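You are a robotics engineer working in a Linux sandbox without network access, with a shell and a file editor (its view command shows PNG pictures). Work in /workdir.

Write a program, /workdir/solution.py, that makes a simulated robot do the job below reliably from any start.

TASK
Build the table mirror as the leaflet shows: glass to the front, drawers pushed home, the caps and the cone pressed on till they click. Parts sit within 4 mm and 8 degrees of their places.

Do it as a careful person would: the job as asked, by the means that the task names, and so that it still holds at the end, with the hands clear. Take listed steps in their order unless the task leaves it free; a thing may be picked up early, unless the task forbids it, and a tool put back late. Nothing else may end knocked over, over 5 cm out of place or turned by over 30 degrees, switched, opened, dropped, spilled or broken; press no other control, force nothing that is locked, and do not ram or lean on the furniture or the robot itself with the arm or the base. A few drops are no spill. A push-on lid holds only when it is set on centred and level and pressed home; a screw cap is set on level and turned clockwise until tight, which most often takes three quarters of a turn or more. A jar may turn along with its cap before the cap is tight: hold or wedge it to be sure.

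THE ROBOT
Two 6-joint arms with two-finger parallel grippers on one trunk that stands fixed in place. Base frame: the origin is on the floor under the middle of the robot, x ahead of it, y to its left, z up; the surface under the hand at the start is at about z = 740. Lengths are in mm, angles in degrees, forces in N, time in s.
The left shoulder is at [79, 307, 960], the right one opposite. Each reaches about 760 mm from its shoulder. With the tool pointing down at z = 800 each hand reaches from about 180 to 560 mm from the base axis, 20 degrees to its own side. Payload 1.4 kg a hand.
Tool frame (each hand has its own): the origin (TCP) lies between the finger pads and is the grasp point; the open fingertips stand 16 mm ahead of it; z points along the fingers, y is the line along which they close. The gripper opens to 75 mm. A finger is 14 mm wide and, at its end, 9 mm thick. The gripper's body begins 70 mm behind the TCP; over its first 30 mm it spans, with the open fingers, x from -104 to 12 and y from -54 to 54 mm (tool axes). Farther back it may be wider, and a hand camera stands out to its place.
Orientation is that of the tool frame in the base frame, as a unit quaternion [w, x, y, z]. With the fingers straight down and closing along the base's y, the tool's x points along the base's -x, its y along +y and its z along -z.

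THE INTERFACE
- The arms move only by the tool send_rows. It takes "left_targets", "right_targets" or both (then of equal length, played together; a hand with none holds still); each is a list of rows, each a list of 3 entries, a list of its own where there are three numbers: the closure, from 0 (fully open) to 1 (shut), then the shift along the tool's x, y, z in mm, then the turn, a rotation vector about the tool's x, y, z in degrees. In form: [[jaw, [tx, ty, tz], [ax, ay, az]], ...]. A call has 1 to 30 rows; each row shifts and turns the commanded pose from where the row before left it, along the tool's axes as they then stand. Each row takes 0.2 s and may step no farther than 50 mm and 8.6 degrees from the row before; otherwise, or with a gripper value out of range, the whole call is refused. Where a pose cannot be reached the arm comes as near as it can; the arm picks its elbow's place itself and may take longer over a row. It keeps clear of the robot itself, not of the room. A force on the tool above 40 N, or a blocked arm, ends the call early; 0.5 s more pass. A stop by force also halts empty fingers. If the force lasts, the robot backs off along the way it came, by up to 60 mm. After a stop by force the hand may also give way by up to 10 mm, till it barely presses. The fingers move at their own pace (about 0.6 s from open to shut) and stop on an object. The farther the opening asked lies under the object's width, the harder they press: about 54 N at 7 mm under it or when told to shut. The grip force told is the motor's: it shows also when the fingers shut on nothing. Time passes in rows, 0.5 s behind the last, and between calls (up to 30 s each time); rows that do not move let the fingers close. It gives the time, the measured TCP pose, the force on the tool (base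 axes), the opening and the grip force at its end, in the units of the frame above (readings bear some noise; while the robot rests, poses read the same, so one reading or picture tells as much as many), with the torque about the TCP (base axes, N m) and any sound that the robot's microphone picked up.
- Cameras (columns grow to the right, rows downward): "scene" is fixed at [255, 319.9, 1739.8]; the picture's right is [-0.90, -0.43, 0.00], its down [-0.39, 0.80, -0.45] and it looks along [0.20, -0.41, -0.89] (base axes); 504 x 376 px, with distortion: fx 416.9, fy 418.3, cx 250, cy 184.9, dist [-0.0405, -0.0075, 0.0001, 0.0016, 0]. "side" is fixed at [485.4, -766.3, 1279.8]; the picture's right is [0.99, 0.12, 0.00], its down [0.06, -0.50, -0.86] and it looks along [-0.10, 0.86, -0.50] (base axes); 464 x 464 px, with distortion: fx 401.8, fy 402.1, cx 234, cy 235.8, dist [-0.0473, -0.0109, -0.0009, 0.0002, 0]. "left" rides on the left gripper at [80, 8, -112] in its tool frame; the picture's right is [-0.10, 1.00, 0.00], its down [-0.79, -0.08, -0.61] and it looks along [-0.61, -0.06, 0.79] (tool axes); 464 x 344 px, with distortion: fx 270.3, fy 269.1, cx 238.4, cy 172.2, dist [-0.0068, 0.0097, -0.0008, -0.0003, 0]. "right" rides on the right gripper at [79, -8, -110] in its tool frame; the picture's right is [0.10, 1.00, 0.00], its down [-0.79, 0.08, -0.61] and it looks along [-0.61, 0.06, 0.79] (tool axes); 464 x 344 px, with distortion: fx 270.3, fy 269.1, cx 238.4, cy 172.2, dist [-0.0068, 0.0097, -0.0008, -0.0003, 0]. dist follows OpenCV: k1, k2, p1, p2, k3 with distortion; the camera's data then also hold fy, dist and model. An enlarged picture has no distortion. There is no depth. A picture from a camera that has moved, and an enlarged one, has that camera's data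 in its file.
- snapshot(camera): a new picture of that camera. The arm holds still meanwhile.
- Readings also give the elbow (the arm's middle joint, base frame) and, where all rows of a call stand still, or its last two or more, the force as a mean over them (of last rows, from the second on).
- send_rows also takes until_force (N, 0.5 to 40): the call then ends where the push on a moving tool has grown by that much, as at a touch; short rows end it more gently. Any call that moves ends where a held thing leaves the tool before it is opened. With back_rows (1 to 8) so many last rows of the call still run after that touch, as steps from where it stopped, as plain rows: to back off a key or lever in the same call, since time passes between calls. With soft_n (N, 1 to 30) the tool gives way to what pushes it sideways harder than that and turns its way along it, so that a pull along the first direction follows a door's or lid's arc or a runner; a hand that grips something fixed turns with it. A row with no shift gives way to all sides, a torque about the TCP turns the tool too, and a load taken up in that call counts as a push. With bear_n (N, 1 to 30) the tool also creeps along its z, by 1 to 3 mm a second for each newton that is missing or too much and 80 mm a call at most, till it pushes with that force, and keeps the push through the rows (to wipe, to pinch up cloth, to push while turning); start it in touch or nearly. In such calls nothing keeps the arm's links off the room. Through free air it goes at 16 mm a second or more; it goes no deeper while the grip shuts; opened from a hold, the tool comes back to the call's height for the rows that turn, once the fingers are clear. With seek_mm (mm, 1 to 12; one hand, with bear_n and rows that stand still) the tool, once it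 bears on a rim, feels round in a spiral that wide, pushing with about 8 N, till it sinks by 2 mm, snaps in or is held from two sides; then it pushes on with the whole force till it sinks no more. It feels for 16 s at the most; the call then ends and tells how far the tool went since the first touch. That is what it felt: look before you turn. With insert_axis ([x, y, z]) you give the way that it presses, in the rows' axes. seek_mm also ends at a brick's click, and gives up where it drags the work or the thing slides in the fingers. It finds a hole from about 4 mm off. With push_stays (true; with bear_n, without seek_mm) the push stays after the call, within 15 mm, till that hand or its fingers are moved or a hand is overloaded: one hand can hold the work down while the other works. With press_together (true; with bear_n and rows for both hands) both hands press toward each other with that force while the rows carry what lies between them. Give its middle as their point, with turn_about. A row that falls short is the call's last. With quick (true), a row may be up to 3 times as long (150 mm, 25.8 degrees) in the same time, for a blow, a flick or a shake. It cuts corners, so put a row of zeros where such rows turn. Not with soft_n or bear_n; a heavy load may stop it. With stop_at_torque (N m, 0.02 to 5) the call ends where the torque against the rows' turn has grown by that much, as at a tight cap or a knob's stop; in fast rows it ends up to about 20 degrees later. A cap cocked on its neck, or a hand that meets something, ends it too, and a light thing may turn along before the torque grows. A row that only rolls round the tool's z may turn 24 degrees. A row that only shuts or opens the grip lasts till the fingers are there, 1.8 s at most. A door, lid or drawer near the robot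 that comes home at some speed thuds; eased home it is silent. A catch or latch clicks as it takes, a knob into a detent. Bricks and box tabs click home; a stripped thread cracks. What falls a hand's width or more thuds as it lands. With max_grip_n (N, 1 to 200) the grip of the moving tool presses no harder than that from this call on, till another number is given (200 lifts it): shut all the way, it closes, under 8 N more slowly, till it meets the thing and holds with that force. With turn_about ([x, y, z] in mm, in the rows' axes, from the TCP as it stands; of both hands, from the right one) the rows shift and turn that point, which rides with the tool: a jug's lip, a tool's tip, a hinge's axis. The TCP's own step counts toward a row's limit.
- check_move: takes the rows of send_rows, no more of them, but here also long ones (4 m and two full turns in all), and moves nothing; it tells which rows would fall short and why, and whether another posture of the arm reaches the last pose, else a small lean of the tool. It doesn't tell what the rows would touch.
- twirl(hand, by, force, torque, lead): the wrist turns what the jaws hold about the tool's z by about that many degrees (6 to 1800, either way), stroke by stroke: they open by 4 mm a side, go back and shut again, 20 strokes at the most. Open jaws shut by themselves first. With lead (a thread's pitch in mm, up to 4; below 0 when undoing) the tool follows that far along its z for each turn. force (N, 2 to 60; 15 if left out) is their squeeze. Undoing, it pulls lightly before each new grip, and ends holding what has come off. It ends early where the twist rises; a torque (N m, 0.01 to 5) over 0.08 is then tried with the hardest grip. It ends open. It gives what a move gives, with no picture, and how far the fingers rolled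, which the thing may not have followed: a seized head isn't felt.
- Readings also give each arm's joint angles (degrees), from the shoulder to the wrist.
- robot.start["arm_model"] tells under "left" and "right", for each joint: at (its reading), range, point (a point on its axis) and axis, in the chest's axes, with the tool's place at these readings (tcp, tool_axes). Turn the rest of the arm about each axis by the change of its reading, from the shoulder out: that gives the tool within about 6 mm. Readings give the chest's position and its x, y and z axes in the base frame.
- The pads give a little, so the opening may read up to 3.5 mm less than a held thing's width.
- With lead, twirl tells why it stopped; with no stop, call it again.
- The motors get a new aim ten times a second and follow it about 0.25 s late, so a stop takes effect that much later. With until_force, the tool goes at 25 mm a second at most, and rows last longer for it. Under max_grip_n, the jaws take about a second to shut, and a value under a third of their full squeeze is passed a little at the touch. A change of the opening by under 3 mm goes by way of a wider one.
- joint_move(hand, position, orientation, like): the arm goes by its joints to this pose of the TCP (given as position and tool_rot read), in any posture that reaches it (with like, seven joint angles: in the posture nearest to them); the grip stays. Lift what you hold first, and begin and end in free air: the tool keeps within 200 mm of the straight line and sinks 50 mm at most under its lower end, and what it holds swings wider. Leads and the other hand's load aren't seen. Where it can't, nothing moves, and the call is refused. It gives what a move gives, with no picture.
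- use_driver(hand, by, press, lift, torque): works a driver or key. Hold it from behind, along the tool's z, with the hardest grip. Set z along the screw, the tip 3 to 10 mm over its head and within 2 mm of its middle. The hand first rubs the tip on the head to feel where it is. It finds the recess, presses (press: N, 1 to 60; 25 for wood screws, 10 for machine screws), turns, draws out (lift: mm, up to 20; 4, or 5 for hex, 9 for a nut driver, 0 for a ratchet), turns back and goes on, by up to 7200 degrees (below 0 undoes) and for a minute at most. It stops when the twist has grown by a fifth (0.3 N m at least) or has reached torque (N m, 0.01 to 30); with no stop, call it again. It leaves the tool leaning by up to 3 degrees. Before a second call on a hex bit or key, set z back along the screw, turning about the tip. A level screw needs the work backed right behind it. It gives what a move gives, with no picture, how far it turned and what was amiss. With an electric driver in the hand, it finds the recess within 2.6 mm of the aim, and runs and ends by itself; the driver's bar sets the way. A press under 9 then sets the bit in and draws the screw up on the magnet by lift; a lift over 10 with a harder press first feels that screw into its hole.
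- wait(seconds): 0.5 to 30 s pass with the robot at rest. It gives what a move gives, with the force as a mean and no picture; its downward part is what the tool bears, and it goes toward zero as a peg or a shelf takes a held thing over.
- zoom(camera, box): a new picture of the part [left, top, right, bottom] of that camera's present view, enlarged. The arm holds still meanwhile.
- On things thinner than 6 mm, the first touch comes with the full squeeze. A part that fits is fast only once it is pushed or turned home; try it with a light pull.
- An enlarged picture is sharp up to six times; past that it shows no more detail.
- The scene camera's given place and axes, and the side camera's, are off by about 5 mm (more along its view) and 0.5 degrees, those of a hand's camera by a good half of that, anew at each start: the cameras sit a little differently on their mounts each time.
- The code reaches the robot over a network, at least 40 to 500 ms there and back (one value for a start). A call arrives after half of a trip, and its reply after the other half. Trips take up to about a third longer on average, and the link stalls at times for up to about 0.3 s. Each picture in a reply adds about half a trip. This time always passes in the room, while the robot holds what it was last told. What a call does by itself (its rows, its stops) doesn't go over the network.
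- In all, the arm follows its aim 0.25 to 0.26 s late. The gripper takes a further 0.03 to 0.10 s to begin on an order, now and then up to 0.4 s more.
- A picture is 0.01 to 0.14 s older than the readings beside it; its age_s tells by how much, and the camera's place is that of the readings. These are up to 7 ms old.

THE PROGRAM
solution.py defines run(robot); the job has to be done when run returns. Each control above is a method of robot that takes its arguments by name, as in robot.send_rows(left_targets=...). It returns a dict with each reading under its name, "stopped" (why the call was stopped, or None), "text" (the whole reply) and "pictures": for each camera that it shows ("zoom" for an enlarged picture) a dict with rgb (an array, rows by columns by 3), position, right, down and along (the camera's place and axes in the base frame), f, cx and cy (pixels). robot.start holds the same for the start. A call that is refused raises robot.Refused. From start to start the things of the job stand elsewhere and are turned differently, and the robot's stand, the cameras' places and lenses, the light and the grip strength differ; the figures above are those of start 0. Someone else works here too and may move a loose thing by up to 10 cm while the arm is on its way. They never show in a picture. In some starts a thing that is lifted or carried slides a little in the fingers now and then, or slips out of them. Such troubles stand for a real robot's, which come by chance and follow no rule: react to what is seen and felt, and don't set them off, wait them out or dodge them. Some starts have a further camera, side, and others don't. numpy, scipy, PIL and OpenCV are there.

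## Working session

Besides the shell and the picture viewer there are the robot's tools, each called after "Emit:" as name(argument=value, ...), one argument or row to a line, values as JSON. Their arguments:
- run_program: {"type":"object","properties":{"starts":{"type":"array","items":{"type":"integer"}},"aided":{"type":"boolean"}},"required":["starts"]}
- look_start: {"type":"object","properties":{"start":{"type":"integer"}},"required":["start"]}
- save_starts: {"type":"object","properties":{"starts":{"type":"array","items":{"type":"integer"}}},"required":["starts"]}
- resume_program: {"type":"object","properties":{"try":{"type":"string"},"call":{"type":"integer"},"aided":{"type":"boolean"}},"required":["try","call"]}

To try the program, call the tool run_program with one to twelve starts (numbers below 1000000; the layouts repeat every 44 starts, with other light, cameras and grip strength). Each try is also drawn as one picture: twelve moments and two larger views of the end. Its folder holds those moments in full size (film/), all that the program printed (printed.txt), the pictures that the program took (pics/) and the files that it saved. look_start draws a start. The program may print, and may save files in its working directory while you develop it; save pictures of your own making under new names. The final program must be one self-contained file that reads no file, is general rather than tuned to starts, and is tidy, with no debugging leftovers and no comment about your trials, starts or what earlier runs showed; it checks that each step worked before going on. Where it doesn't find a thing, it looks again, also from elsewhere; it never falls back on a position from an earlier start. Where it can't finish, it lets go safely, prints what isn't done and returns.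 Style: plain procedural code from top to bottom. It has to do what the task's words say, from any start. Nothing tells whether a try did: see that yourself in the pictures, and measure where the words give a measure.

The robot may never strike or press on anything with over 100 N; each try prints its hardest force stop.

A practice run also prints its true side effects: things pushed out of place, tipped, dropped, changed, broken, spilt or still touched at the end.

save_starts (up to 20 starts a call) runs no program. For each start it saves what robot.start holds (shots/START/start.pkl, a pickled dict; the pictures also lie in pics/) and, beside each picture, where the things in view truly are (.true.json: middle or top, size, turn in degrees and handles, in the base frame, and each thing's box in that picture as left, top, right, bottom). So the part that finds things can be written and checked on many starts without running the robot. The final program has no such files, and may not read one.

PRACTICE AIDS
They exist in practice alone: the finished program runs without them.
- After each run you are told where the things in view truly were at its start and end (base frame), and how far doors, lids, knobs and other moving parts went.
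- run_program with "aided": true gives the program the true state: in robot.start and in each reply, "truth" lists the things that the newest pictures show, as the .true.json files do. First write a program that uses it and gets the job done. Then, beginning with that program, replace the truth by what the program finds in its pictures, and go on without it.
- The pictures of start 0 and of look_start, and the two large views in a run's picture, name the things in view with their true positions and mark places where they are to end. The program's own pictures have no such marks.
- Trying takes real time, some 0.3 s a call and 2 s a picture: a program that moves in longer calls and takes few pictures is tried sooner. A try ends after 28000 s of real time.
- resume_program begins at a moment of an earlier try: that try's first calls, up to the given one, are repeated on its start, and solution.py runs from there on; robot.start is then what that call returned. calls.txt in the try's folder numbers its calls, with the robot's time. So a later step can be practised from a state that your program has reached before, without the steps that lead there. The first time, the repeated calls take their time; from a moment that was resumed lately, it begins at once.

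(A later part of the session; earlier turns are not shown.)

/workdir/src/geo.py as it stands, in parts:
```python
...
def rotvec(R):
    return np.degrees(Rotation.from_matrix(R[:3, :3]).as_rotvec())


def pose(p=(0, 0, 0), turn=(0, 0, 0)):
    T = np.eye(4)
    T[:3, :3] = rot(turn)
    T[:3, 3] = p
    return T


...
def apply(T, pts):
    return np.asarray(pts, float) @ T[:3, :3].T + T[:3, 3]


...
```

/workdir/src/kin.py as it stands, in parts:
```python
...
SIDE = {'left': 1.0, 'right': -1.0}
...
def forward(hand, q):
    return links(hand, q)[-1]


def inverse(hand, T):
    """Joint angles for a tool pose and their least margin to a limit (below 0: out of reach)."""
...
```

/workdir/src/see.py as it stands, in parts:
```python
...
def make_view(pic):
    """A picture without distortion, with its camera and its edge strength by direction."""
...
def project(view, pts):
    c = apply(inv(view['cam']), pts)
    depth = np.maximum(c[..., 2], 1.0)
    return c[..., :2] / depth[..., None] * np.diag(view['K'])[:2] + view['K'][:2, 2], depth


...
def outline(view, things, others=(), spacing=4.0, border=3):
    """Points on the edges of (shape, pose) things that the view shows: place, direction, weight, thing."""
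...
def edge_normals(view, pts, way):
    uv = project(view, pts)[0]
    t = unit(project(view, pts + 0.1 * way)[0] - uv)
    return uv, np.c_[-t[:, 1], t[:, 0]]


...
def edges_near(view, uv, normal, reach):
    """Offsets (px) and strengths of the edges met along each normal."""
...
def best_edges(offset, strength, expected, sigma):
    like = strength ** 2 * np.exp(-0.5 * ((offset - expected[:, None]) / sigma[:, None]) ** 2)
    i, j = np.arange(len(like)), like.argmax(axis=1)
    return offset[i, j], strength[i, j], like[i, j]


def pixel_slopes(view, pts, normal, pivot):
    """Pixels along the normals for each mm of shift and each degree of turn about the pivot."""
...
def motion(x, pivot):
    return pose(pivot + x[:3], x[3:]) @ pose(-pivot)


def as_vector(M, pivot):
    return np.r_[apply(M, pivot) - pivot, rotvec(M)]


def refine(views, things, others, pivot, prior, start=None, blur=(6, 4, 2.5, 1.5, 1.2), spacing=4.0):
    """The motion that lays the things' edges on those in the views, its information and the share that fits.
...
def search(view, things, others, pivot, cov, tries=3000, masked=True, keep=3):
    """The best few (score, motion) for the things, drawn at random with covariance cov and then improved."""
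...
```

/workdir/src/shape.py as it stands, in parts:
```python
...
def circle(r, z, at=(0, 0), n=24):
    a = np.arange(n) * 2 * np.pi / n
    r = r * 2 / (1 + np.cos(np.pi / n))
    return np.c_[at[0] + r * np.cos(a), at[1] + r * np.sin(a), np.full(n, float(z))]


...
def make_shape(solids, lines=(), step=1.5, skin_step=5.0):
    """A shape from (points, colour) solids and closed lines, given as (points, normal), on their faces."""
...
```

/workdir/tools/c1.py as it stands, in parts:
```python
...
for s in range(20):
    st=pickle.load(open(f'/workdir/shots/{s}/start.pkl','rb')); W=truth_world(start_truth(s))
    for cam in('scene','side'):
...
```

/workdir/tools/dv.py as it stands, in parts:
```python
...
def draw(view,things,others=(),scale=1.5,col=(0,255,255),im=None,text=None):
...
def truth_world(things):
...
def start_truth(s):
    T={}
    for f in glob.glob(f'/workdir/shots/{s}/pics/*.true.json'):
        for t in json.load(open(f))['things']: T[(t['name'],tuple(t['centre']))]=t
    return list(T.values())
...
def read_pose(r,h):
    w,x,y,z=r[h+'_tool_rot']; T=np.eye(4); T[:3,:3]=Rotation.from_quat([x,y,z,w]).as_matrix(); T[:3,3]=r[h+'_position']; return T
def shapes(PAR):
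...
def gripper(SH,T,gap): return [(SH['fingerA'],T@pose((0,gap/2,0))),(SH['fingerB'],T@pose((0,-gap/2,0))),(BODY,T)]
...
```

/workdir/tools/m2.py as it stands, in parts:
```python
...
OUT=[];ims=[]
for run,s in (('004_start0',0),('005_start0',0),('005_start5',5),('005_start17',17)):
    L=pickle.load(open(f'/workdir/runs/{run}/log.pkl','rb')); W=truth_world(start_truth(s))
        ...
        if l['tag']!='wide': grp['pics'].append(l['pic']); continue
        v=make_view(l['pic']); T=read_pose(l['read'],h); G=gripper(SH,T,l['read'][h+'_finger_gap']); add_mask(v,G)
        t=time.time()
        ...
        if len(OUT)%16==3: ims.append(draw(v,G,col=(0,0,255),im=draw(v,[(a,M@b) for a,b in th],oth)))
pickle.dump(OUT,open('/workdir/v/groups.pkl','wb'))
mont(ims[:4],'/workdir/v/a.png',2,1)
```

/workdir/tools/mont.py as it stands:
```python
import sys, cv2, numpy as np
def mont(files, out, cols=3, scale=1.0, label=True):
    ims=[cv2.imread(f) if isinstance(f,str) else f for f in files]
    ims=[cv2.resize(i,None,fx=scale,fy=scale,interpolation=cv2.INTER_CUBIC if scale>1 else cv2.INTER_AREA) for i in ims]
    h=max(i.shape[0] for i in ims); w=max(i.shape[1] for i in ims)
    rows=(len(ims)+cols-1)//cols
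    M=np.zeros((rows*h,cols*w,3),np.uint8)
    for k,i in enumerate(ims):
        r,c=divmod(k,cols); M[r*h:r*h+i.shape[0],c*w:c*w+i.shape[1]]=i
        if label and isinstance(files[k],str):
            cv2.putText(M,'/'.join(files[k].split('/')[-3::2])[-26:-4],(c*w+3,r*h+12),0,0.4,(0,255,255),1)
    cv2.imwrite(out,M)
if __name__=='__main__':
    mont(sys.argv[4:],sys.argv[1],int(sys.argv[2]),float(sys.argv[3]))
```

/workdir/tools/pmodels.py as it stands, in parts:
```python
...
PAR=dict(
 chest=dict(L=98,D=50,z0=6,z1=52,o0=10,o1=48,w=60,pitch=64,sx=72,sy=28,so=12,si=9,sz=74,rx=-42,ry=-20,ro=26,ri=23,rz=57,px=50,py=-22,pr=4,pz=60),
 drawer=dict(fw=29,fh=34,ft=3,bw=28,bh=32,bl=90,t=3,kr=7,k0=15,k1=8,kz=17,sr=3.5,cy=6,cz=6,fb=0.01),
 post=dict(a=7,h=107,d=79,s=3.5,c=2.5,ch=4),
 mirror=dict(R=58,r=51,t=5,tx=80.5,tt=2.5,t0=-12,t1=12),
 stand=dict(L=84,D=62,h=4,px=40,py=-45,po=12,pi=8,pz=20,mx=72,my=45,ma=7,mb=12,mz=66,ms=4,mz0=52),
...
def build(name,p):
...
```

View /workdir/v/a.png

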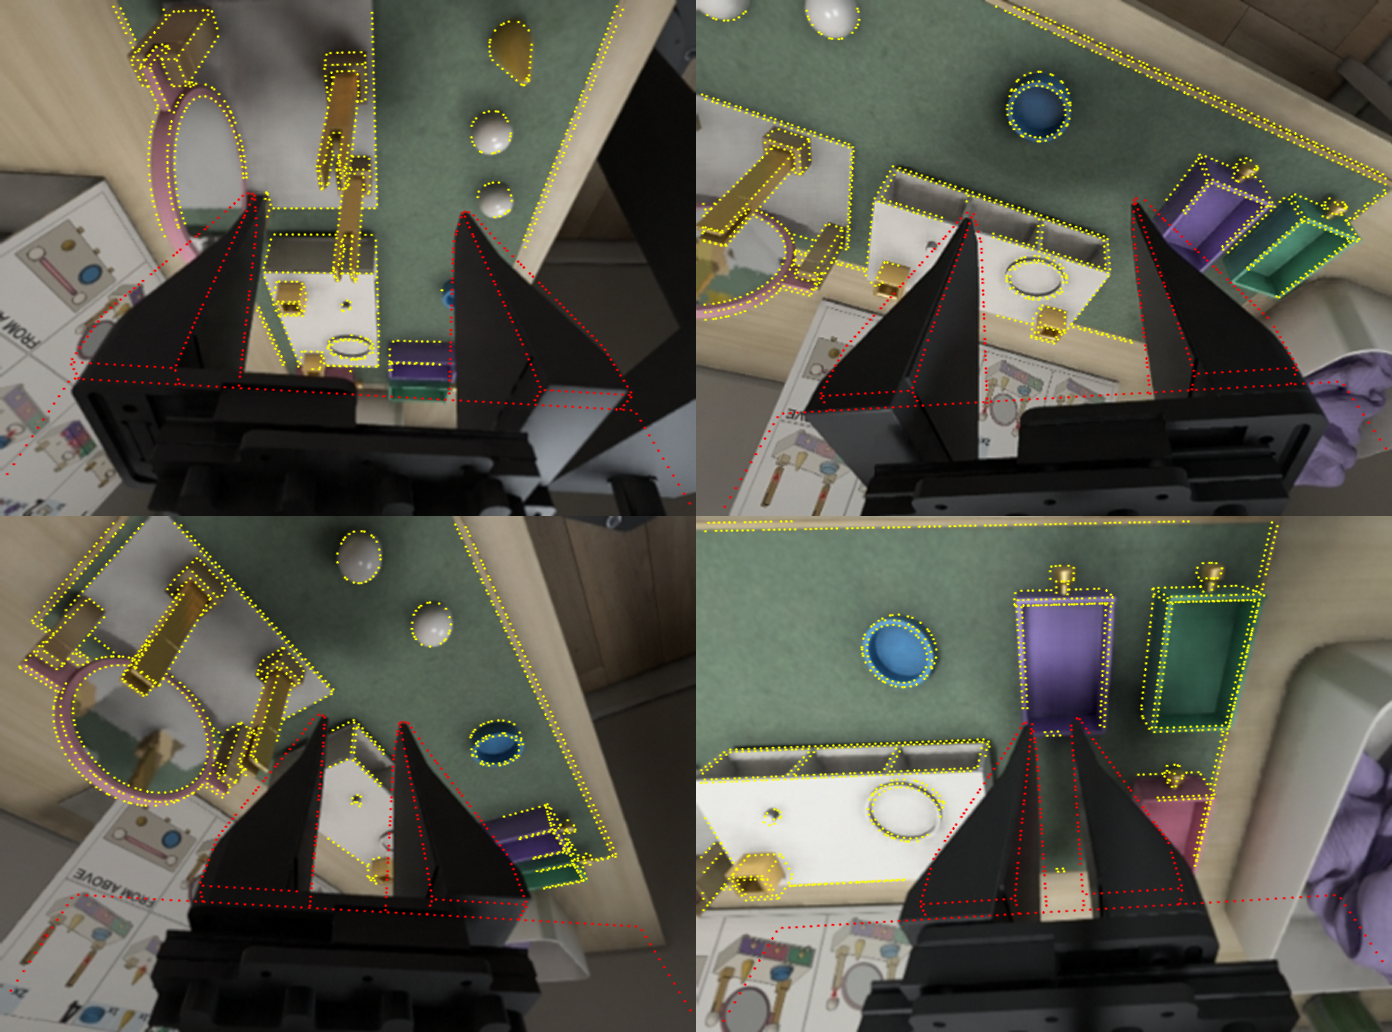

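```bash
cd /workdir/tools; cat > m3.py <<'E'
from dv import *
from scipy.spatial import cKDTree
import copy,scipy.sparse as sp
G=pickle.load(open('/workdir/v/groups.pkl','rb'))
for g in G: g['views']=[make_view(p) for p in g['pics']]
FIX={('chest','L'),('chest','pitch'),('board','L'),('board','D'),('stand','px'),('drawer','fb')}
names=[(k,n) for k in PAR for n in PAR[k] if (k,n) not in FIX and k!='finger']
pi={x:i for i,x in enumerate(names)}
P=copy.deepcopy(PAR)
Ws={g['s']:g['W'] for g in G}; W0=copy.deepcopy(Ws)
oi={};n=len(names)
for s in Ws:
    for k in Ws[s]: oi[s,k]=n; n+=6
for g in G: g['i']=n; n+=6
kind=lambda k:'drawer' if k in('green','pink','purple') else k.rstrip('12')
for it,sigma in enumerate((4,3,2,1.5,1.3)):
    SH=shapes(P); D={}
    for k in P:
        if k=='finger': continue
        base=SH['green' if k=='drawer' else k]
        key=lambda s:np.c_[s['edge'],3*np.abs(s['way']),3*(s['n1']+s['n2'])]
        D[k]=[cKDTree(np.c_[base['edge'],3*np.abs(base['way'])]),{}]
        for nm in P[k]:
            if (k,nm) in pi:
                s2=make_shape(*build(k,{**P[k],nm:P[k][nm]+0.02}),step=1.5 if k!='board' else 3,skin_step=50)
                d,j=cKDTree(key(s2)).query(key(base)); dd=s2['edge'][j]-base['edge']; dd-=base['way']*np.sum(dd*base['way'],axis=1,keepdims=True)
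                dd[np.linalg.norm(dd,axis=1)>0.06]=0; D[k][1][nm]=dd/0.02
    H=np.zeros((n,n));b=np.zeros(n);tot=[]
    for g in G:
        W=Ws[g['s']]; keys=list(W); th=[(SH[k.rstrip('12')],W[k]) for k in keys]; oth=[]
        if 'read' in g: oth=[x+(5,) for x in gripper(SH,g['C']@inv(g['X']),g['read'][g['cam']+'_finger_gap'])]
        for v in g['views']:
            v['cam']=g['C']; pts,way,wt,own=outline(v,th,oth)
            if not len(pts): continue
            uv,nr=edge_normals(v,pts,way); noise=np.hypot(1,0.3*v['K'][0,0]/project(v,pts)[1])
            f,cl,like=best_edges(*edges_near(v,uv,nr,int(sigma*2.5*noise.max())),np.zeros(len(pts)),sigma*noise)
            w=0.15*wt*like/noise**2; J=np.zeros((len(pts),n))
            J[:,g['i']:g['i']+6]=-pixel_slopes(v,pts,nr,g['C'][:3,3]+200*g['C'][:3,2])
            for o,k in enumerate(keys):
                m=own==o
                if not m.any(): continue
                Jo=pixel_slopes(v,pts[m],nr[m],W[k][:3,3]); J[m,oi[g['s'],k]:oi[g['s'],k]+6]=Jo
                j=D[kind(k)][0].query(np.c_[apply(inv(W[k]),pts[m]),3*np.abs(way[m]@W[k][:3,:3])])[1]
                for nm,dd in D[kind(k)][1].items(): J[m,pi[kind(k),nm]]=np.sum(Jo[:,:3]*(dd[j]@W[k][:3,:3].T),axis=1)
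            c=np.flatnonzero(np.abs(J).sum(axis=0)); Jc=J[:,c]
            H[np.ix_(c,c)]+=Jc.T@(w[:,None]*Jc); b[c]+=Jc.T@(w*f); tot.append((np.sum(w*f*f),w.sum()))
    for (s,k),i in oi.items():
        sg=np.array([.4,.4,.03,.02,.02,.4])
        if k.startswith('post') or k=='mirror': sg=np.array([.4,.4,.2,.3,.3,.5])
        H[i:i+6,i:i+6]+=np.diag(sg**-2); b[i:i+6]-=as_vector(Ws[s][k]@inv(W0[s][k]),W0[s][k][:3,3])*sg**-2
    H+=np.eye(n)*0.02; H[:len(names),:len(names)]+=np.eye(len(names))*0.3
    x=np.linalg.solve(H,b); sd=np.sqrt(np.diag(np.linalg.inv(H)))
    for (k,nm),i in pi.items(): P[k][nm]+=x[i]*1.2
    for (s,k),i in oi.items(): Ws[s][k]=motion(x[i:i+6],Ws[s][k][:3,3])@Ws[s][k]
    for g in G: g['C']=motion(x[g['i']:g['i']+6],g['C'][:3,3]+200*g['C'][:3,2])@g['C']
    print('rms',np.sqrt(np.sum(tot,axis=0)[0]/np.sum(tot,axis=0)[1]),np.sum(tot,axis=0)[1])
for k in P:
    print(k,' '.join(f"{nm}={P[k][nm]:.1f}"+('?' if (k,nm) in pi and sd[pi[k,nm]]>0.3 else '') for nm in P[k]))
for s in Ws:
    for k in('post1','post2','mirror'): T=inv(Ws[s]['stand'])@Ws[s][k]; print(s,k,T[:3,3],rotvec(T))
SH=shapes(P); ims=[]
for gi,vi in ((1,1),(2,1),(2,2),(3,2),(3,4),(4,1),(4,2),(5,1),(6,1)):
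    g=G[gi];v=g['views'][vi];v['cam']=g['C'];W=Ws[g['s']]
    ims.append(draw(v,[(SH[k.rstrip('12')],W[k]) for k in W],[x+(0,) for x in gripper(SH,g['C']@inv(g['X']),75)],scale=1.15))
mont(ims,'/workdir/v/a.png',3,1)
for g in G: del g['views']; g['W']=Ws[g['s']]
pickle.dump(G,open('/workdir/v/groups2.pkl','wb')); pickle.dump(P,open('/workdir/v/par.pkl','wb'))
E
time python3 m3.py
```

```text
rms 1.8412094188203771 5179.350775976172
rms 1.2123481776073868 5325.770446314636
rms 0.9689108990694265 5055.540432303364
rms 0.8210600376914015 4780.516497402003
rms 0.7385203197573542 4636.093338146174
chest L=98.0 D=50.2 z0=9.6 z1=52.6 o0=9.7 o1=50.5 w=60.7 pitch=64.0 sx=74.3 sy=26.1 so=11.0 si=8.7 sz=75.6 rx=-40.7 ry=-19.8 ro=24.2 ri=24.0 rz=56.5 px=50.2 py=-22.0 pr=3.7 pz=59.7?
drawer fw=28.6 fh=33.1 ft=1.0 bw=28.1 bh=30.7 bl=89.1 t=0.0 kr=5.9 k0=14.8 k1=8.5 kz=19.1? sr=0.5 cy=3.3? cz=5.0? fb=0.0
post a=6.8 h=106.9 d=75.1? s=3.1 c=1.8 ch=2.2?
mirror R=56.7 r=51.3 t=4.8 tx=80.6 tt=2.3 t0=-10.7? t1=10.3
stand L=83.6 D=61.9 h=2.7 px=40.0 py=-45.1 po=13.0 pi=8.9 pz=21.3 mx=74.2 my=45.4 ma=7.7 mb=12.7 mz=65.4 ms=3.9 mz0=51.9?
cap r0=13.0 r1=13.3 z1=11.5? r2=11.7? z2=16.9? r3=9.7? z3=19.3? h=22.0?
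cone r0=11.6 r1=11.9 z1=8.7? r2=2.2? h=49.1?
dish r=22.2 ri=19.1 h=15.8
finger tz=16.0 tx0=-7.0 tx1=7.0 ty=3.0 mz=0.0 mx0=-22.0 mx1=7.5 my=7.0 bz=-48.0 bx0=-66.0 bx1=10.0 by=20.0 ez=-61.0
board L=300.0 D=150.0 Li=297.1 Di=147.4
0 post1 [-40.52 -45.39   3.43] [0.02 0.32 0.15]
0 post2 [ 39.66 -45.33   3.49] [0.05 0.2  0.05]
0 mirror [-0.01 45.11 64.08] [0.17 0.03 0.03]
5 post1 [-40.59 -45.49   3.49] [0.02 0.23 0.19]
5 post2 [ 39.62 -45.79   3.53] [-0.05  0.24  0.14]
5 mirror [-1.03 44.93 64.04] [-0.1  -0.02  0.02]
17 post1 [-40.01 -45.2    3.46] [-0.11  0.06 -0.18]
17 post2 [ 40.18 -45.41   3.48] [-0.11  0.16 -0.16]
17 mirror [-0.34 44.98 64.  ] [-0.02 -0.04  0.09]
real	0m56.938s
user	1m21.342s
sys	0m3.050s
```

View /workdir/v/a.png

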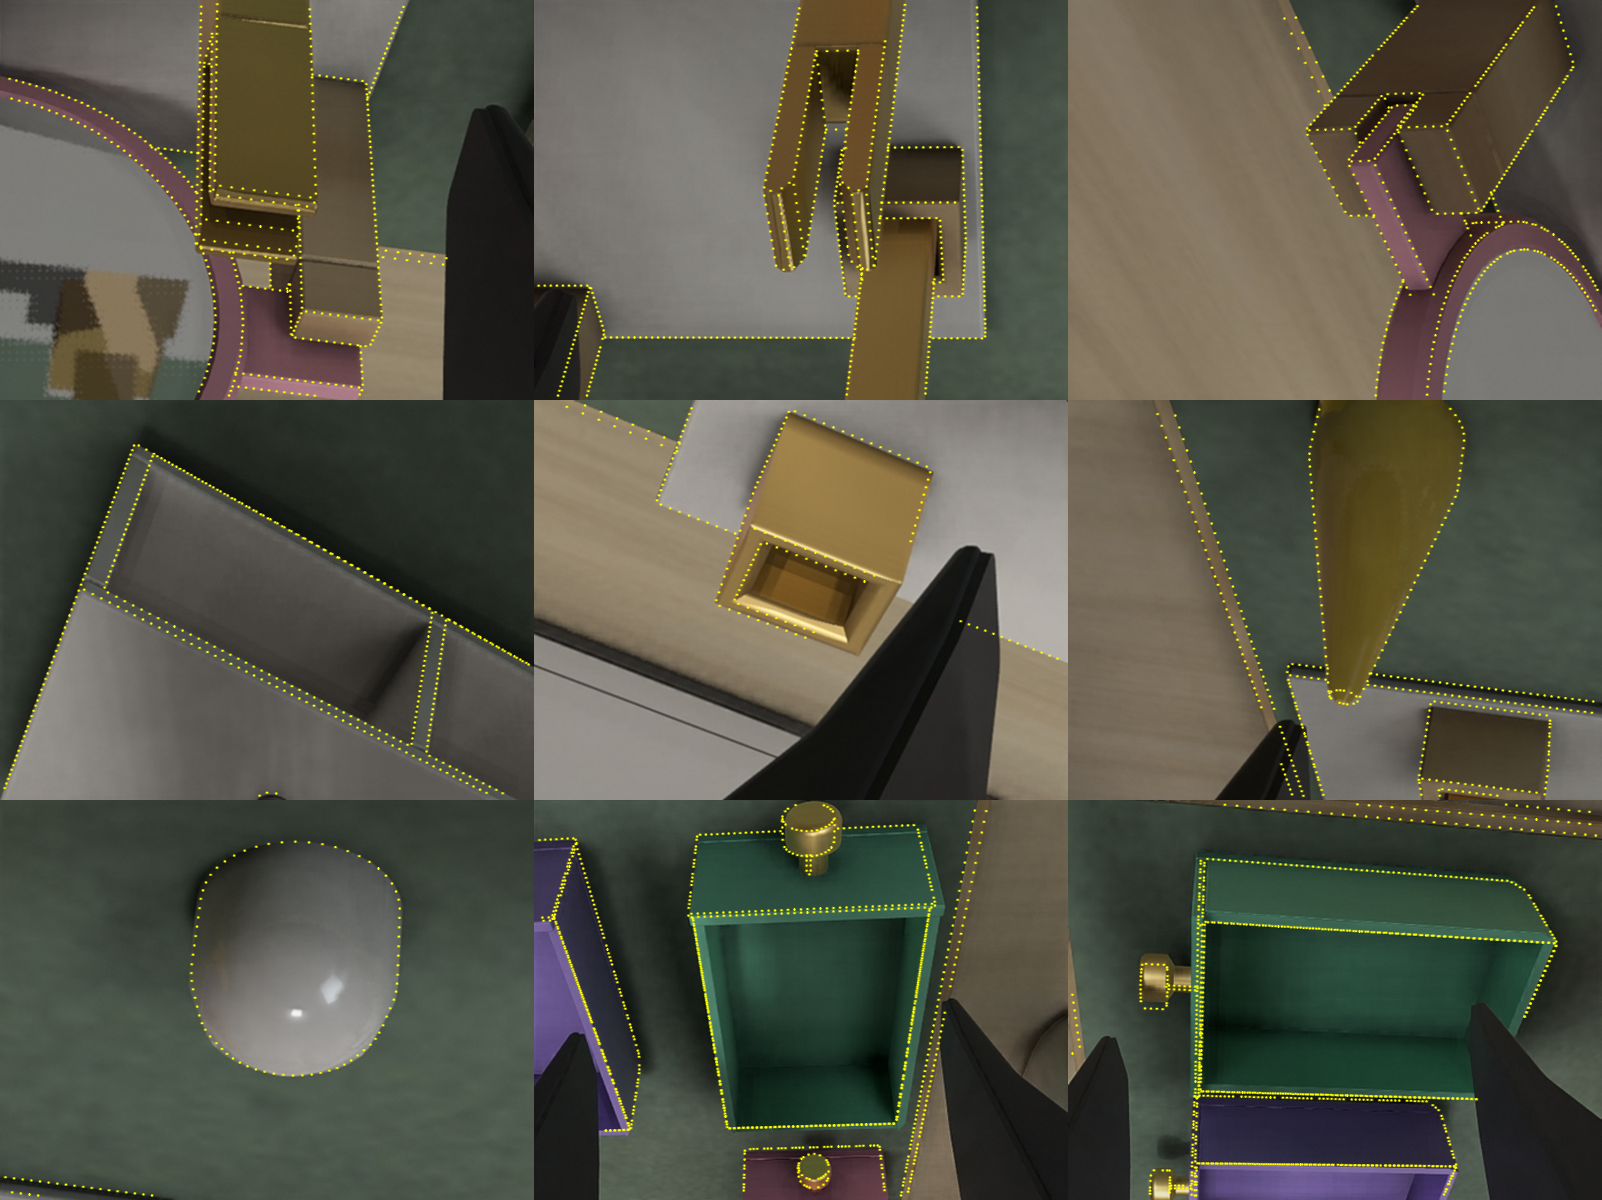

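```bash
cd /workdir/tools; python3 - <<'E'
import re
s=open('pmodels.py').read()
new=dict(
 chest="L=98,D=50,z0=8,z1=52,o0=11,o1=49,w=60,pitch=64,sx=74,sy=26,so=11,si=9,sz=74,rx=-41,ry=-20,ro=26,ri=23.5,rz=56,px=50,py=-22,pr=3.7,pz=60",
 drawer="fw=29,fh=34,ft=3,bw=28,bh=31,bl=90,t=3,kr=7,k0=15,k1=8,kz=17,sr=3,cy=4,cz=5,fb=0.01",
 post="a=6.9,h=107,d=76,s=3.1,c=2.4,ch=4",
 mirror="R=57,r=51.3,t=4.9,tx=80.5,tt=2.4,t0=-11,t1=11",
 stand="L=84,D=62,h=3.5,px=40,py=-45,po=13,pi=9,pz=22,mx=74,my=45,ma=8,mb=13,mz=66,ms=4,mz0=52",
 cap="r0=13.1,r1=13.4,z1=11.5,r2=11.7,z2=16.9,r3=8.5,z3=20,h=22",
 cone="r0=11.7,r1=11.9,z1=8.7,r2=2.2,h=49.5", board="L=300,D=150,Li=297,Di=147")
for k,v in new.items(): s=re.sub(rf" {k}=dict\(.*\),",f" {k}=dict({v}),",s,1)
open('pmodels.py','w').write(s)
s=open('m3.py').read()
s=s.replace("groups.pkl","groups2.pkl").replace("'/workdir/v/groups2.pkl','wb'","'/workdir/v/groups3.pkl','wb'").replace("(4,3,2,1.5,1.3)","(1.5,1.2,1.0,1.0,1.0)").replace("('drawer','fb')}","('drawer','fb'),('chest','sz'),('drawer','fh'),('drawer','ft'),('drawer','t'),('drawer','sr'),('drawer','k0'),('post','h'),('stand','mz')}")
s=s.replace("J[m,pi[kind(k),nm]]=np.sum(","J[m,pi[kind(k),nm]]=(v['K'][0,0]>400)*np.sum(")
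s=s.replace("W0=copy.deepcopy(Ws)","W0={s:truth_world(start_truth(s)) for s in Ws}")
s=s.replace("((1,1),(2,1),(2,2),(3,2),(3,4),(4,1),(4,2),(5,1),(6,1))","((3,2),(3,3),(3,4),(5,1),(6,1),(8,2))").replace("scale=1.15","scale=1.15")
open('m3.py','w').write(s)
E
time python3 m3.py | grep -v post[12]
```

```text
rms 0.9125401839076894 4459.488334403566
rms 0.7068761736020864 4397.05067698626
rms 0.6132285091943848 4196.262083710456
rms 0.5958676529213023 4228.162051711485
rms 0.5828814208168362 4242.289026371912
chest L=98.0 D=50.0 z0=9.0 z1=52.2 o0=9.0 o1=49.8 w=60.5 pitch=64.0 sx=74.2 sy=26.3 so=11.2 si=8.7 sz=74.0 rx=-40.9 ry=-19.3 ro=25.1 ri=23.3 rz=53.7 px=50.1 py=-21.9 pr=3.8 pz=59.4?
drawer fw=27.9 fh=34.0 ft=3.0 bw=27.8 bh=30.9 bl=90.9 t=3.0 kr=6.6? k0=15.0 k1=7.3 kz=17.6? sr=3.0 cy=3.1? cz=5.6? fb=0.0
post a=6.8 h=107.0 d=75.2? s=3.1 c=2.7 ch=2.3?
mirror R=56.5 r=51.0 t=4.9 tx=80.5 tt=2.3 t0=-10.7? t1=10.5
stand L=83.6 D=62.1 h=2.6 px=40.0 py=-45.3 po=13.0 pi=9.0 pz=21.3 mx=74.3 my=45.0 ma=7.7 mb=12.7 mz=66.0 ms=4.2 mz0=51.9?
cap r0=13.2 r1=13.4 z1=12.0? r2=11.2? z2=18.1? r3=9.0? z3=19.8? h=22.0?
cone r0=11.9 r1=11.9 z1=8.7? r2=2.2? h=49.3?
dish r=22.2 ri=19.0 h=16.3
finger tz=16.0 tx0=-7.0 tx1=7.0 ty=3.0 mz=0.0 mx0=-22.0 mx1=7.5 my=7.0 bz=-48.0 bx0=-66.0 bx1=10.0 by=20.0 ez=-61.0
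board L=300.0 D=150.0 Li=296.8 Di=146.8
0 mirror [-0.16 44.85 64.03] [-0.03 -0.01 -0.01]
5 mirror [-0.87 44.85 64.02] [-0.06 -0.01 -0.  ]
17 mirror [-0.39 44.97 63.96] [-0.07  0.01 -0.01]<stdin>:11: DeprecationWarning: 'count' is passed as positional argument

real	0m43.294s
user	1m2.418s
sys	0m2.743s
```

View /workdir/v/a.png

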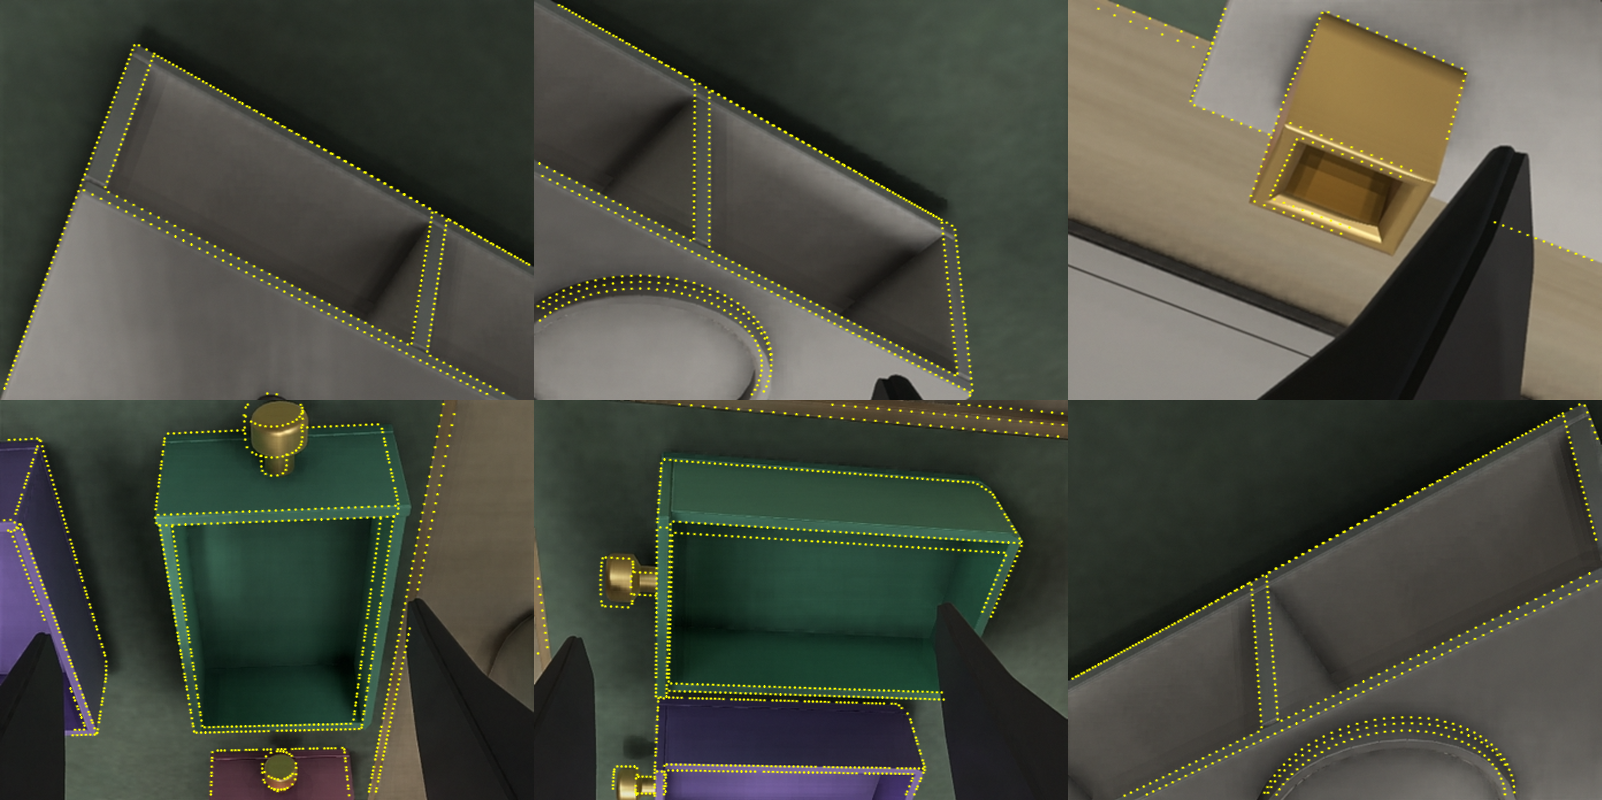

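```bash
cd /workdir/tools; cat >> dv.py <<'E'
def rectify(v,T,o,ex,ey,xs,ys,res=8,grid=5,gain=True):
    X,Y=np.meshgrid(np.arange(xs[0],xs[1],1/res),np.arange(ys[1],ys[0],-1/res))
    P=np.array(o,float)+X[...,None]*np.array(ex,float)+Y[...,None]*np.array(ey,float)
    uv=project(v,apply(T,P))[0].astype(np.float32)
    im=cv2.remap(v['rgb'][...,::-1],uv,None,cv2.INTER_CUBIC)
    if gain: im=np.clip(im*(235/np.percentile(im,99)),0,255).astype(np.uint8)
    im=im.copy()
    for x in range(int(np.ceil(xs[0]/grid))*grid,int(xs[1]),grid):
        u=int((x-xs[0])*res); cv2.line(im,(u,0),(u,8),(0,255,255)); 
        if x%(2*grid)==0: cv2.putText(im,str(x),(u-8,20),0,0.35,(0,255,255))
        for y in range(int(np.ceil(ys[0]/grid))*grid,int(ys[1]),grid): cv2.circle(im,(u,int((ys[1]-y)*res)),1,(0,0,255),-1)
    for y in range(int(np.ceil(ys[0]/grid))*grid,int(ys[1]),grid):
        w=int((ys[1]-y)*res); cv2.putText(im,str(y),(0,w+4),0,0.35,(0,255,255))
    return im
E
cat > m4.py <<'E'
from dv import *
G=pickle.load(open('/workdir/v/groups3.pkl','rb')); SH=shapes(PAR)
def V(gi,vi): v=make_view(G[gi]['pics'][vi]); v['cam']=G[gi]['C']; return v
W=G[3]['W']; ims=[]
ims.append(rectify(V(3,2),W['chest'],(0,-50,0),(1,0,0),(0,0,1),(25,102),(2,58),6.5))
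ims.append(rectify(V(8,2),W['chest'],(0,-50,0),(1,0,0),(0,0,1),(-102,-25),(2,58),6.5))
ims.append(rectify(V(0,1),W['chest'],(0,0,56),(1,0,0),(0,1,0),(-80,-3),(-50,10),6.5))
for gi in (5,6):
    v=V(gi,1); T=W['green']; piv=apply(T,(0,45,17)); cov=np.diag([2,2,2,1,1,1.])**2
    r=[(refine([v],[(SH['green'],T)],[],piv,np.linalg.inv(cov),M,blur=(2,1.2,1)),sc) for sc,M in search(v,[(SH['green'],T)],[],piv,cov)]
    for (M,_,sh,_),sc in r: print(sc,sh,as_vector(M,piv))
    T=max(r,key=lambda x:x[0][2][0])[0][0]@T
    if gi==5:
        ims.append(rectify(v,T,(0,0,0),(1,0,0),(0,0,1),(-38,38),(-8,45),6.5)); ims.append(rectify(v,T,(0,0,31),(1,0,0),(0,1,0),(-38,38),(40,100),6.5))
    else: ims.append(rectify(v,T,(-28,0,0),(0,1,0),(0,0,1),(-18,96),(-8,45),4.4))
mont(ims,'/workdir/v/a.png',3,1)
E
python3 m4.py
```

```text
0.6136183926653626 [0.7] [ 0.31 -0.01 -0.06 -0.08 -0.24 -0.02]
0.6250097124461764 [0.75] [ 0.09  1.46  0.88 -2.8  -0.27 -0.12]
0.6191698459062378 [0.71] [ 0.01  0.82  0.92  0.78  0.02 -0.14]
```

View /workdir/v/a.png

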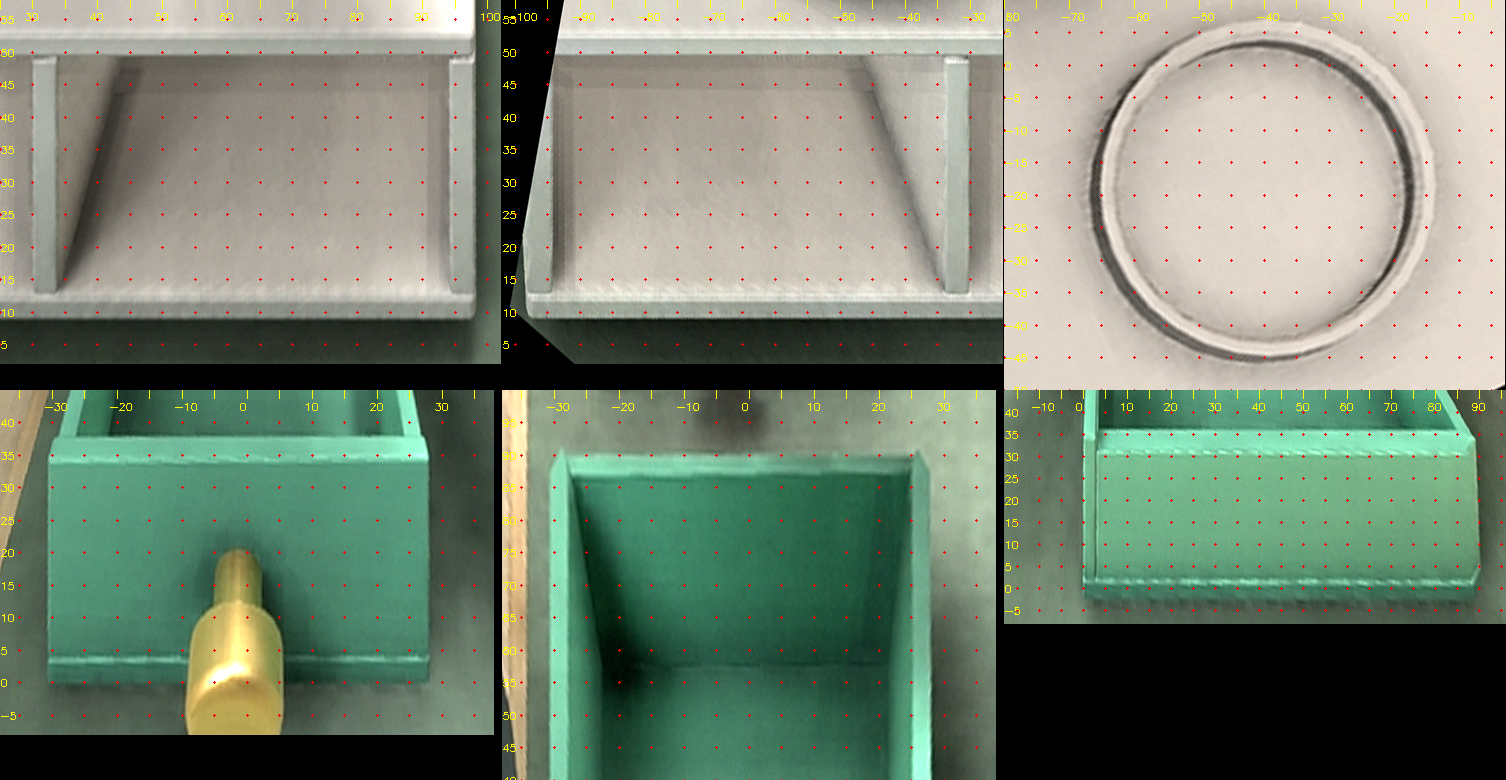

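```bash
cd /workdir/tools; cat > m5.py <<'E'
from dv import *
from scipy.spatial import cKDTree
G=pickle.load(open('/workdir/v/groups3.pkl','rb'))
Z=[16,12,-4,-24,-48]
P=dict(z0=16,a0=-3,b0=5,y0=1.5,a1=-8,b1=7,y1=3.5,a2=-24,b2=7.7,y2=7,a3=-44,b3=8.6,y3=13,a4=-70,b4=10,y4=21)
def fing(P):
    rings=[box((P[f'a{i}'],P[f'b{i}']),(0,P[f'y{i}']),(P['z0'] if i==0 else Z[i],)) for i in range(5)]
    S=[(np.vstack(rings[i:i+2]),'black') for i in range(4)]
    return make_shape(S,step=1,skin_step=50),make_shape([(a*(1,-1,1),b) for a,b in S],step=1,skin_step=50)
sets={}
for g in G:
    if 'read' in g and g['run']!='004_start0':
        gap=g['read'][g['cam']+'_finger_gap']
        sets.setdefault((g['s'],g['cam']),dict(X=g['X'],X0=g['X'],V=[]))['V']+=[(make_view(p),gap) for p in g['pics'] if gap<74 or len(g['pics'])>1]
for s in range(20):
    st=pickle.load(open(f'/workdir/shots/{s}/start.pkl','rb'))
    for h in SIDE:
        v=make_view(st['pictures'][h]); X=inv(read_pose(st,h))@v['cam']
        sets.setdefault((s,h),dict(X=X,X0=X,V=[]))['V'].append((v,st[h+'_finger_gap']))
names=[k for k in P if k not in('b1','b2','b3','b4','b0')]; n=len(names)+6*len(sets)
for sigma in (6,4,3,2,2,1.5,1.5):
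    F=fing(P); key=lambda s:np.c_[s['edge'],3*np.abs(s['way']),3*(s['n1']+s['n2'])]
    tree=cKDTree(np.c_[F[0]['edge'],3*np.abs(F[0]['way'])]); D={}
    for nm in names:
        s2=fing({**P,nm:P[nm]+0.02})[0]; j=cKDTree(key(s2)).query(key(F[0]))[1]; dd=s2['edge'][j]-F[0]['edge']; dd-=F[0]['way']*np.sum(dd*F[0]['way'],axis=1,keepdims=True); dd[np.linalg.norm(dd,axis=1)>0.06]=0; D[nm]=dd/0.02
    for f in F: f['sharp'][:]=False
    H=np.eye(n)*0.1;b=np.zeros(n);tot=[]
    for k,S in enumerate(sets.values()):
        i=len(names)+6*k
        for v,gap in S['V']:
            v['cam']=S['X']; th=[(F[0],pose((0,gap/2,0))),(F[1],pose((0,-gap/2,0)))]
            pts,way,wt,own=outline(v,th); m=pts[:,2]>-46; pts,way,wt,own=pts[m],way[m],wt[m],own[m]
            uv,nr=edge_normals(v,pts,way); noise=np.hypot(1,0.3*v['K'][0,0]/project(v,pts)[1])
            f,cl,like=best_edges(*edges_near(v,uv,nr,int(sigma*2.5*noise.max())),np.zeros(len(pts)),sigma*noise); w=0.15*like*cl**2/noise**2
            J=np.zeros((len(pts),n)); Jo=pixel_slopes(v,pts,nr,S['X'][:3,3]); J[:,i:i+6]=-Jo
            sg=np.where(own==0,1,-1)[:,None]*np.array([0,1,0])+np.array([1,0,1])
            j=tree.query(np.c_[pts*sg-(0,gap/2,0),3*np.abs(way)])[1]
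            for c,nm in enumerate(names): J[:,c]=np.sum(Jo[:,:3]*D[nm][j]*sg,axis=1)
            H+=J.T@(w[:,None]*J); b+=J.T@(w*f); tot.append((np.sum(w*f*f),w.sum()))
        pr=np.array([2,2,2,.25,.25,.25])**-2; H[i:i+6,i:i+6]+=np.diag(pr); b[i:i+6]-=pr*as_vector(S['X']@inv(S['X0']),S['X0'][:3,3])
    x=np.linalg.solve(H,b)
    for c,nm in enumerate(names): P[nm]+=x[c]
    for k,S in enumerate(sets.values()): S['X']=motion(x[len(names)+6*k:][:6],S['X'][:3,3])@S['X']
    print('rms',np.sqrt(np.sum(tot,axis=0)[0]/np.sum(tot,axis=0)[1]),end=' ')
print({k:round(float(v),1) for k,v in P.items()})
for h in SIDE:
    E=np.array([as_vector(S['X']@inv(S['X0']),S['X0'][:3,3]) for k,S in sets.items() if k[1]==h]); print(h,E.mean(0),E.std(0),E[:3].round(1).tolist())
    E=np.array([np.r_[S['X'][:3,3],rotvec(S['X'])] for k,S in sets.items() if k[1]==h]); print(' true',E.mean(0),E.std(0))
    E=np.array([np.r_[S['X0'][:3,3],rotvec(S['X0'])] for k,S in sets.items() if k[1]==h]); print(' told',E.mean(0),E.std(0))
F=fing(P); ims=[]
for f in F: f['sharp'][:]=False
for key,vi in (((0,'left'),1),((0,'right'),6),((17,'left'),0)):
    v,gap=sets[key]['V'][vi]; v['cam']=sets[key]['X']; ims.append(draw(v,[(F[0],pose((0,gap/2,0))),(F[1],pose((0,-gap/2,0)))],scale=1.15))
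mont(ims,'/workdir/v/a.png',3,1)
pickle.dump({k:S['X'] for k,S in sets.items()},open('/workdir/v/X.pkl','wb'))
E
python3 m5.py
cat > k1.py <<'E'
from dv import *
from scipy.optimize import least_squares
G=pickle.load(open('/workdir/v/groups3.pkl','rb')); XX=pickle.load(open('/workdir/v/X.pkl','rb'))
for s in (0,5,17):
  for h in SIDE:
    gs=[g for g in G if g['s']==s and g['cam']==h and g['run']!='004_start0']
    Q=[inverse(h,read_pose(g['read'],h))[0] for g in gs]; TT=[g['C']@inv(XX[s,h]) for g in gs]
    dq=np.array([inverse(h,T)[0]-q for T,q in zip(TT,Q)]); print(s,h,'dq mean',dq.mean(0),'sd',dq.std(0))
    for mode in('q','q+tool','q+tool+base'):
        def res(x):
            out=[]
            for q,T in zip(Q,TT):
                F=forward(h,q+x[:6])
                if 'tool' in mode: F=F@pose(x[6:9],x[9:12])
                if 'base' in mode: F=pose(x[12:15],x[15:18])@F
                out.append(np.r_[T[:3,3]-F[:3,3],rotvec(T@inv(F))*4])
            return np.r_[np.ravel(out),x*0.1]
        r=least_squares(res,np.zeros(18)); e=r.fun[:-18].reshape(-1,6)/[1,1,1,4,4,4]
        print('   ',mode,r.x.round(1)[:6*len(mode.split('+'))],'res',e.std(0))
E
python3 k1.py
```

```text
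rms 4.782529416923695 rms 1.376153782769909 rms 0.9498937353341792 rms 0.8502867087698875 rms 0.8501069687782251 rms 0.7878299447443152 rms 0.783623623866039 {'z0': 14.4, 'a0': -2.5, 'b0': 5.0, 'y0': 2.8, 'a1': -6.9, 'b1': 7.0, 'y1': 2.8, 'a2': -19.5, 'b2': 7.7, 'y2': 4.4, 'a3': -31.4, 'b3': 8.6, 'y3': 9.6, 'a4': -48.1, 'b4': 10.0, 'y4': 18.9}
left [ 0.08  0.24 -0.62 -0.07 -0.02  0.02] [1.98 1.4  1.7  0.1  0.03 0.05] [[1.2, 0.5, -1.3, -0.4, -0.0, 0.1], [-0.8, -0.8, 0.1, -0.2, 0.1, 0.1], [-1.9, -0.9, -3.7, -0.2, -0.0, 0.0]]
 true [  80.23    8.09 -111.78  -28.5   -31.3    91.81] [2.06 1.38 1.65 0.1  0.11 0.07]
 told [  80.15    7.85 -111.16  -28.44  -31.34   91.77] [0.28 0.27 0.23 0.08 0.08 0.06]
right [ 0.28  0.34  0.35  0.03  0.01 -0.02] [2.32 1.7  2.65 0.08 0.05 0.05] [[3.6, -0.6, -7.9, 0.2, -0.0, 0.0], [-2.4, 1.6, -0.6, 0.1, 0.0, -0.1], [-1.8, -2.0, 0.1, 0.2, -0.0, 0.1]]
 true [  80.66   -7.52 -112.32  -30.54  -27.74   81.08] [2.15 1.58 2.51 0.1  0.08 0.08]
 told [  80.38   -7.86 -112.67  -30.56  -27.73   81.11] [0.6  0.61 0.35 0.07 0.05 0.08]
0 left dq mean [ 1.23 -4.24  6.46 -5.77  1.01  4.41] sd [0.29 0.76 1.84 1.39 0.35 0.32]
    q [ 1.2 -3.9  5.9 -5.4  1.1  4.4] res [1.66 2.01 3.46 0.32 0.32 0.18]
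    q+tool [ 1.3 -3.5  2.9 -2.8  1.4  2.7  3.4 -1.1  9.5  0.4  0.  -1.8] res [1.05 1.31 3.33 0.25 0.32 0.18]
    q+tool+base [ 2.5 -1.5  0.3 -3.  -0.1  1.9  0.3 -0.6  3.7  0.8 -0.1 -1.5  3.5 28.1 -6.3  1.7 -0.3  2.4] res [0.87 1.09 1.86 0.24 0.26 0.16]
0 right dq mean [ 0.97 -0.63  0.2  -0.58  1.42 -1.77] sd [0.19 0.27 0.37 0.24 0.21 0.24]
    q [ 1.  -0.6  0.2 -0.6  1.4 -1.8] res [1.02 0.97 0.62 0.16 0.17 0.11]
    q+tool [ 0.8 -0.2  0.8 -1.5  1.4 -0.9  0.1  0.3 -5.2 -0.  -0.1 -1.1] res [0.67 0.65 0.49 0.13 0.16 0.11]
    q+tool+base [-1.6  0.9 -0.  -1.1  1.4 -1.5 -0.6 -0.7 -5.5 -0.1  0.1 -1.  -0.6  5.5 -2.1  0.3 -0.8  1.8] res [0.52 0.5  0.4  0.12 0.14 0.11]
5 left dq mean [-1.15  2.64 -3.18  4.49  1.6   2.43] sd [0.55 0.35 0.83 0.68 0.34 0.61]
    q [-1.1  2.5 -3.   4.4  1.6  2.5] res [0.9  2.88 2.17 0.34 0.28 0.14]
    q+tool [-0.9  2.1 -2.2  3.9  2.   1.7 -2.1 -0.8 -1.   0.3  0.3 -1. ] res [0.92 2.77 2.05 0.27 0.28 0.15]
    q+tool+base [-1.1 -0.7  0.8  3.1  1.   2.7 -0.  -1.9 -1.6  0.5  0.1 -1.3  6.8 27.6 -5.2  1.4  0.1 -1.5] res [0.78 1.13 1.46 0.2  0.22 0.15]
5 right dq mean [-0.81 -0.26  0.51  0.08 -2.07  0.08] sd [0.41 0.8  1.44 1.1  0.32 0.48]
    q [-0.8 -0.   0.   0.4 -2.   0.1] res [2.31 1.14 1.55 0.29 0.49 0.15]
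    q+tool [-0.5  0.   0.4  0.  -1.7  0.   0.  -0.4 -1.6 -0.4  0.1  0.3] res [2.26 1.11 1.45 0.22 0.47 0.15]
    q+tool+base [-2.9  2.8 -1.9  0.6 -1.9  0.9 -1.2  0.9 -2.3 -0.4  0.3  0.2  1.   0.5  1.6  0.8 -1.2  3. ] res [1.04 1.07 1.23 0.18 0.46 0.15]
17 left dq mean [-0.31  1.1  -2.15  2.31  0.16 -1.06] sd [0.27 0.75 1.31 0.81 0.34 0.37]
    q [-0.3  0.9 -1.8  2.1  0.2 -1. ] res [1.42 1.43 1.71 0.26 0.35 0.24]
    q+tool [-0.2  0.9 -0.5  0.9  0.3 -0.7 -0.7  0.6 -5.5  0.2  0.   0.2] res [1.31 1.33 1.71 0.24 0.35 0.24]
    q+tool+base [ 0.7 -0.9  0.8  0.4 -0.5 -0.1  0.7 -0.2  1.6  0.2 -0.1  0.3  4.5 24.3  1.5  1.3  0.3  0.4] res [1.2  0.89 1.27 0.23 0.29 0.25]
17 right dq mean [-0.26  2.24 -2.99  3.02  1.14 -0.78] sd [0.27 0.51 1.05 0.79 0.23 0.26]
    q [-0.3  2.  -2.6  2.8  1.1 -0.8] res [1.45 1.58 1.35 0.18 0.36 0.14]
    q+tool [-0.2  2.  -1.2  1.5  1.3 -0.4 -2.3 -0.  -6.1 -0.2 -0.2 -0.4] res [1.1  1.28 1.42 0.15 0.29 0.14]
    q+tool+base [-2.2  0.3  0.6  1.6  1.  -0.3  0.2  0.1 -3.5 -0.3 -0.2 -0.4  1.8 -4.3 -2.6 -0.3 -0.2  2. ] res [0.78 1.09 0.53 0.15 0.29 0.13]
```

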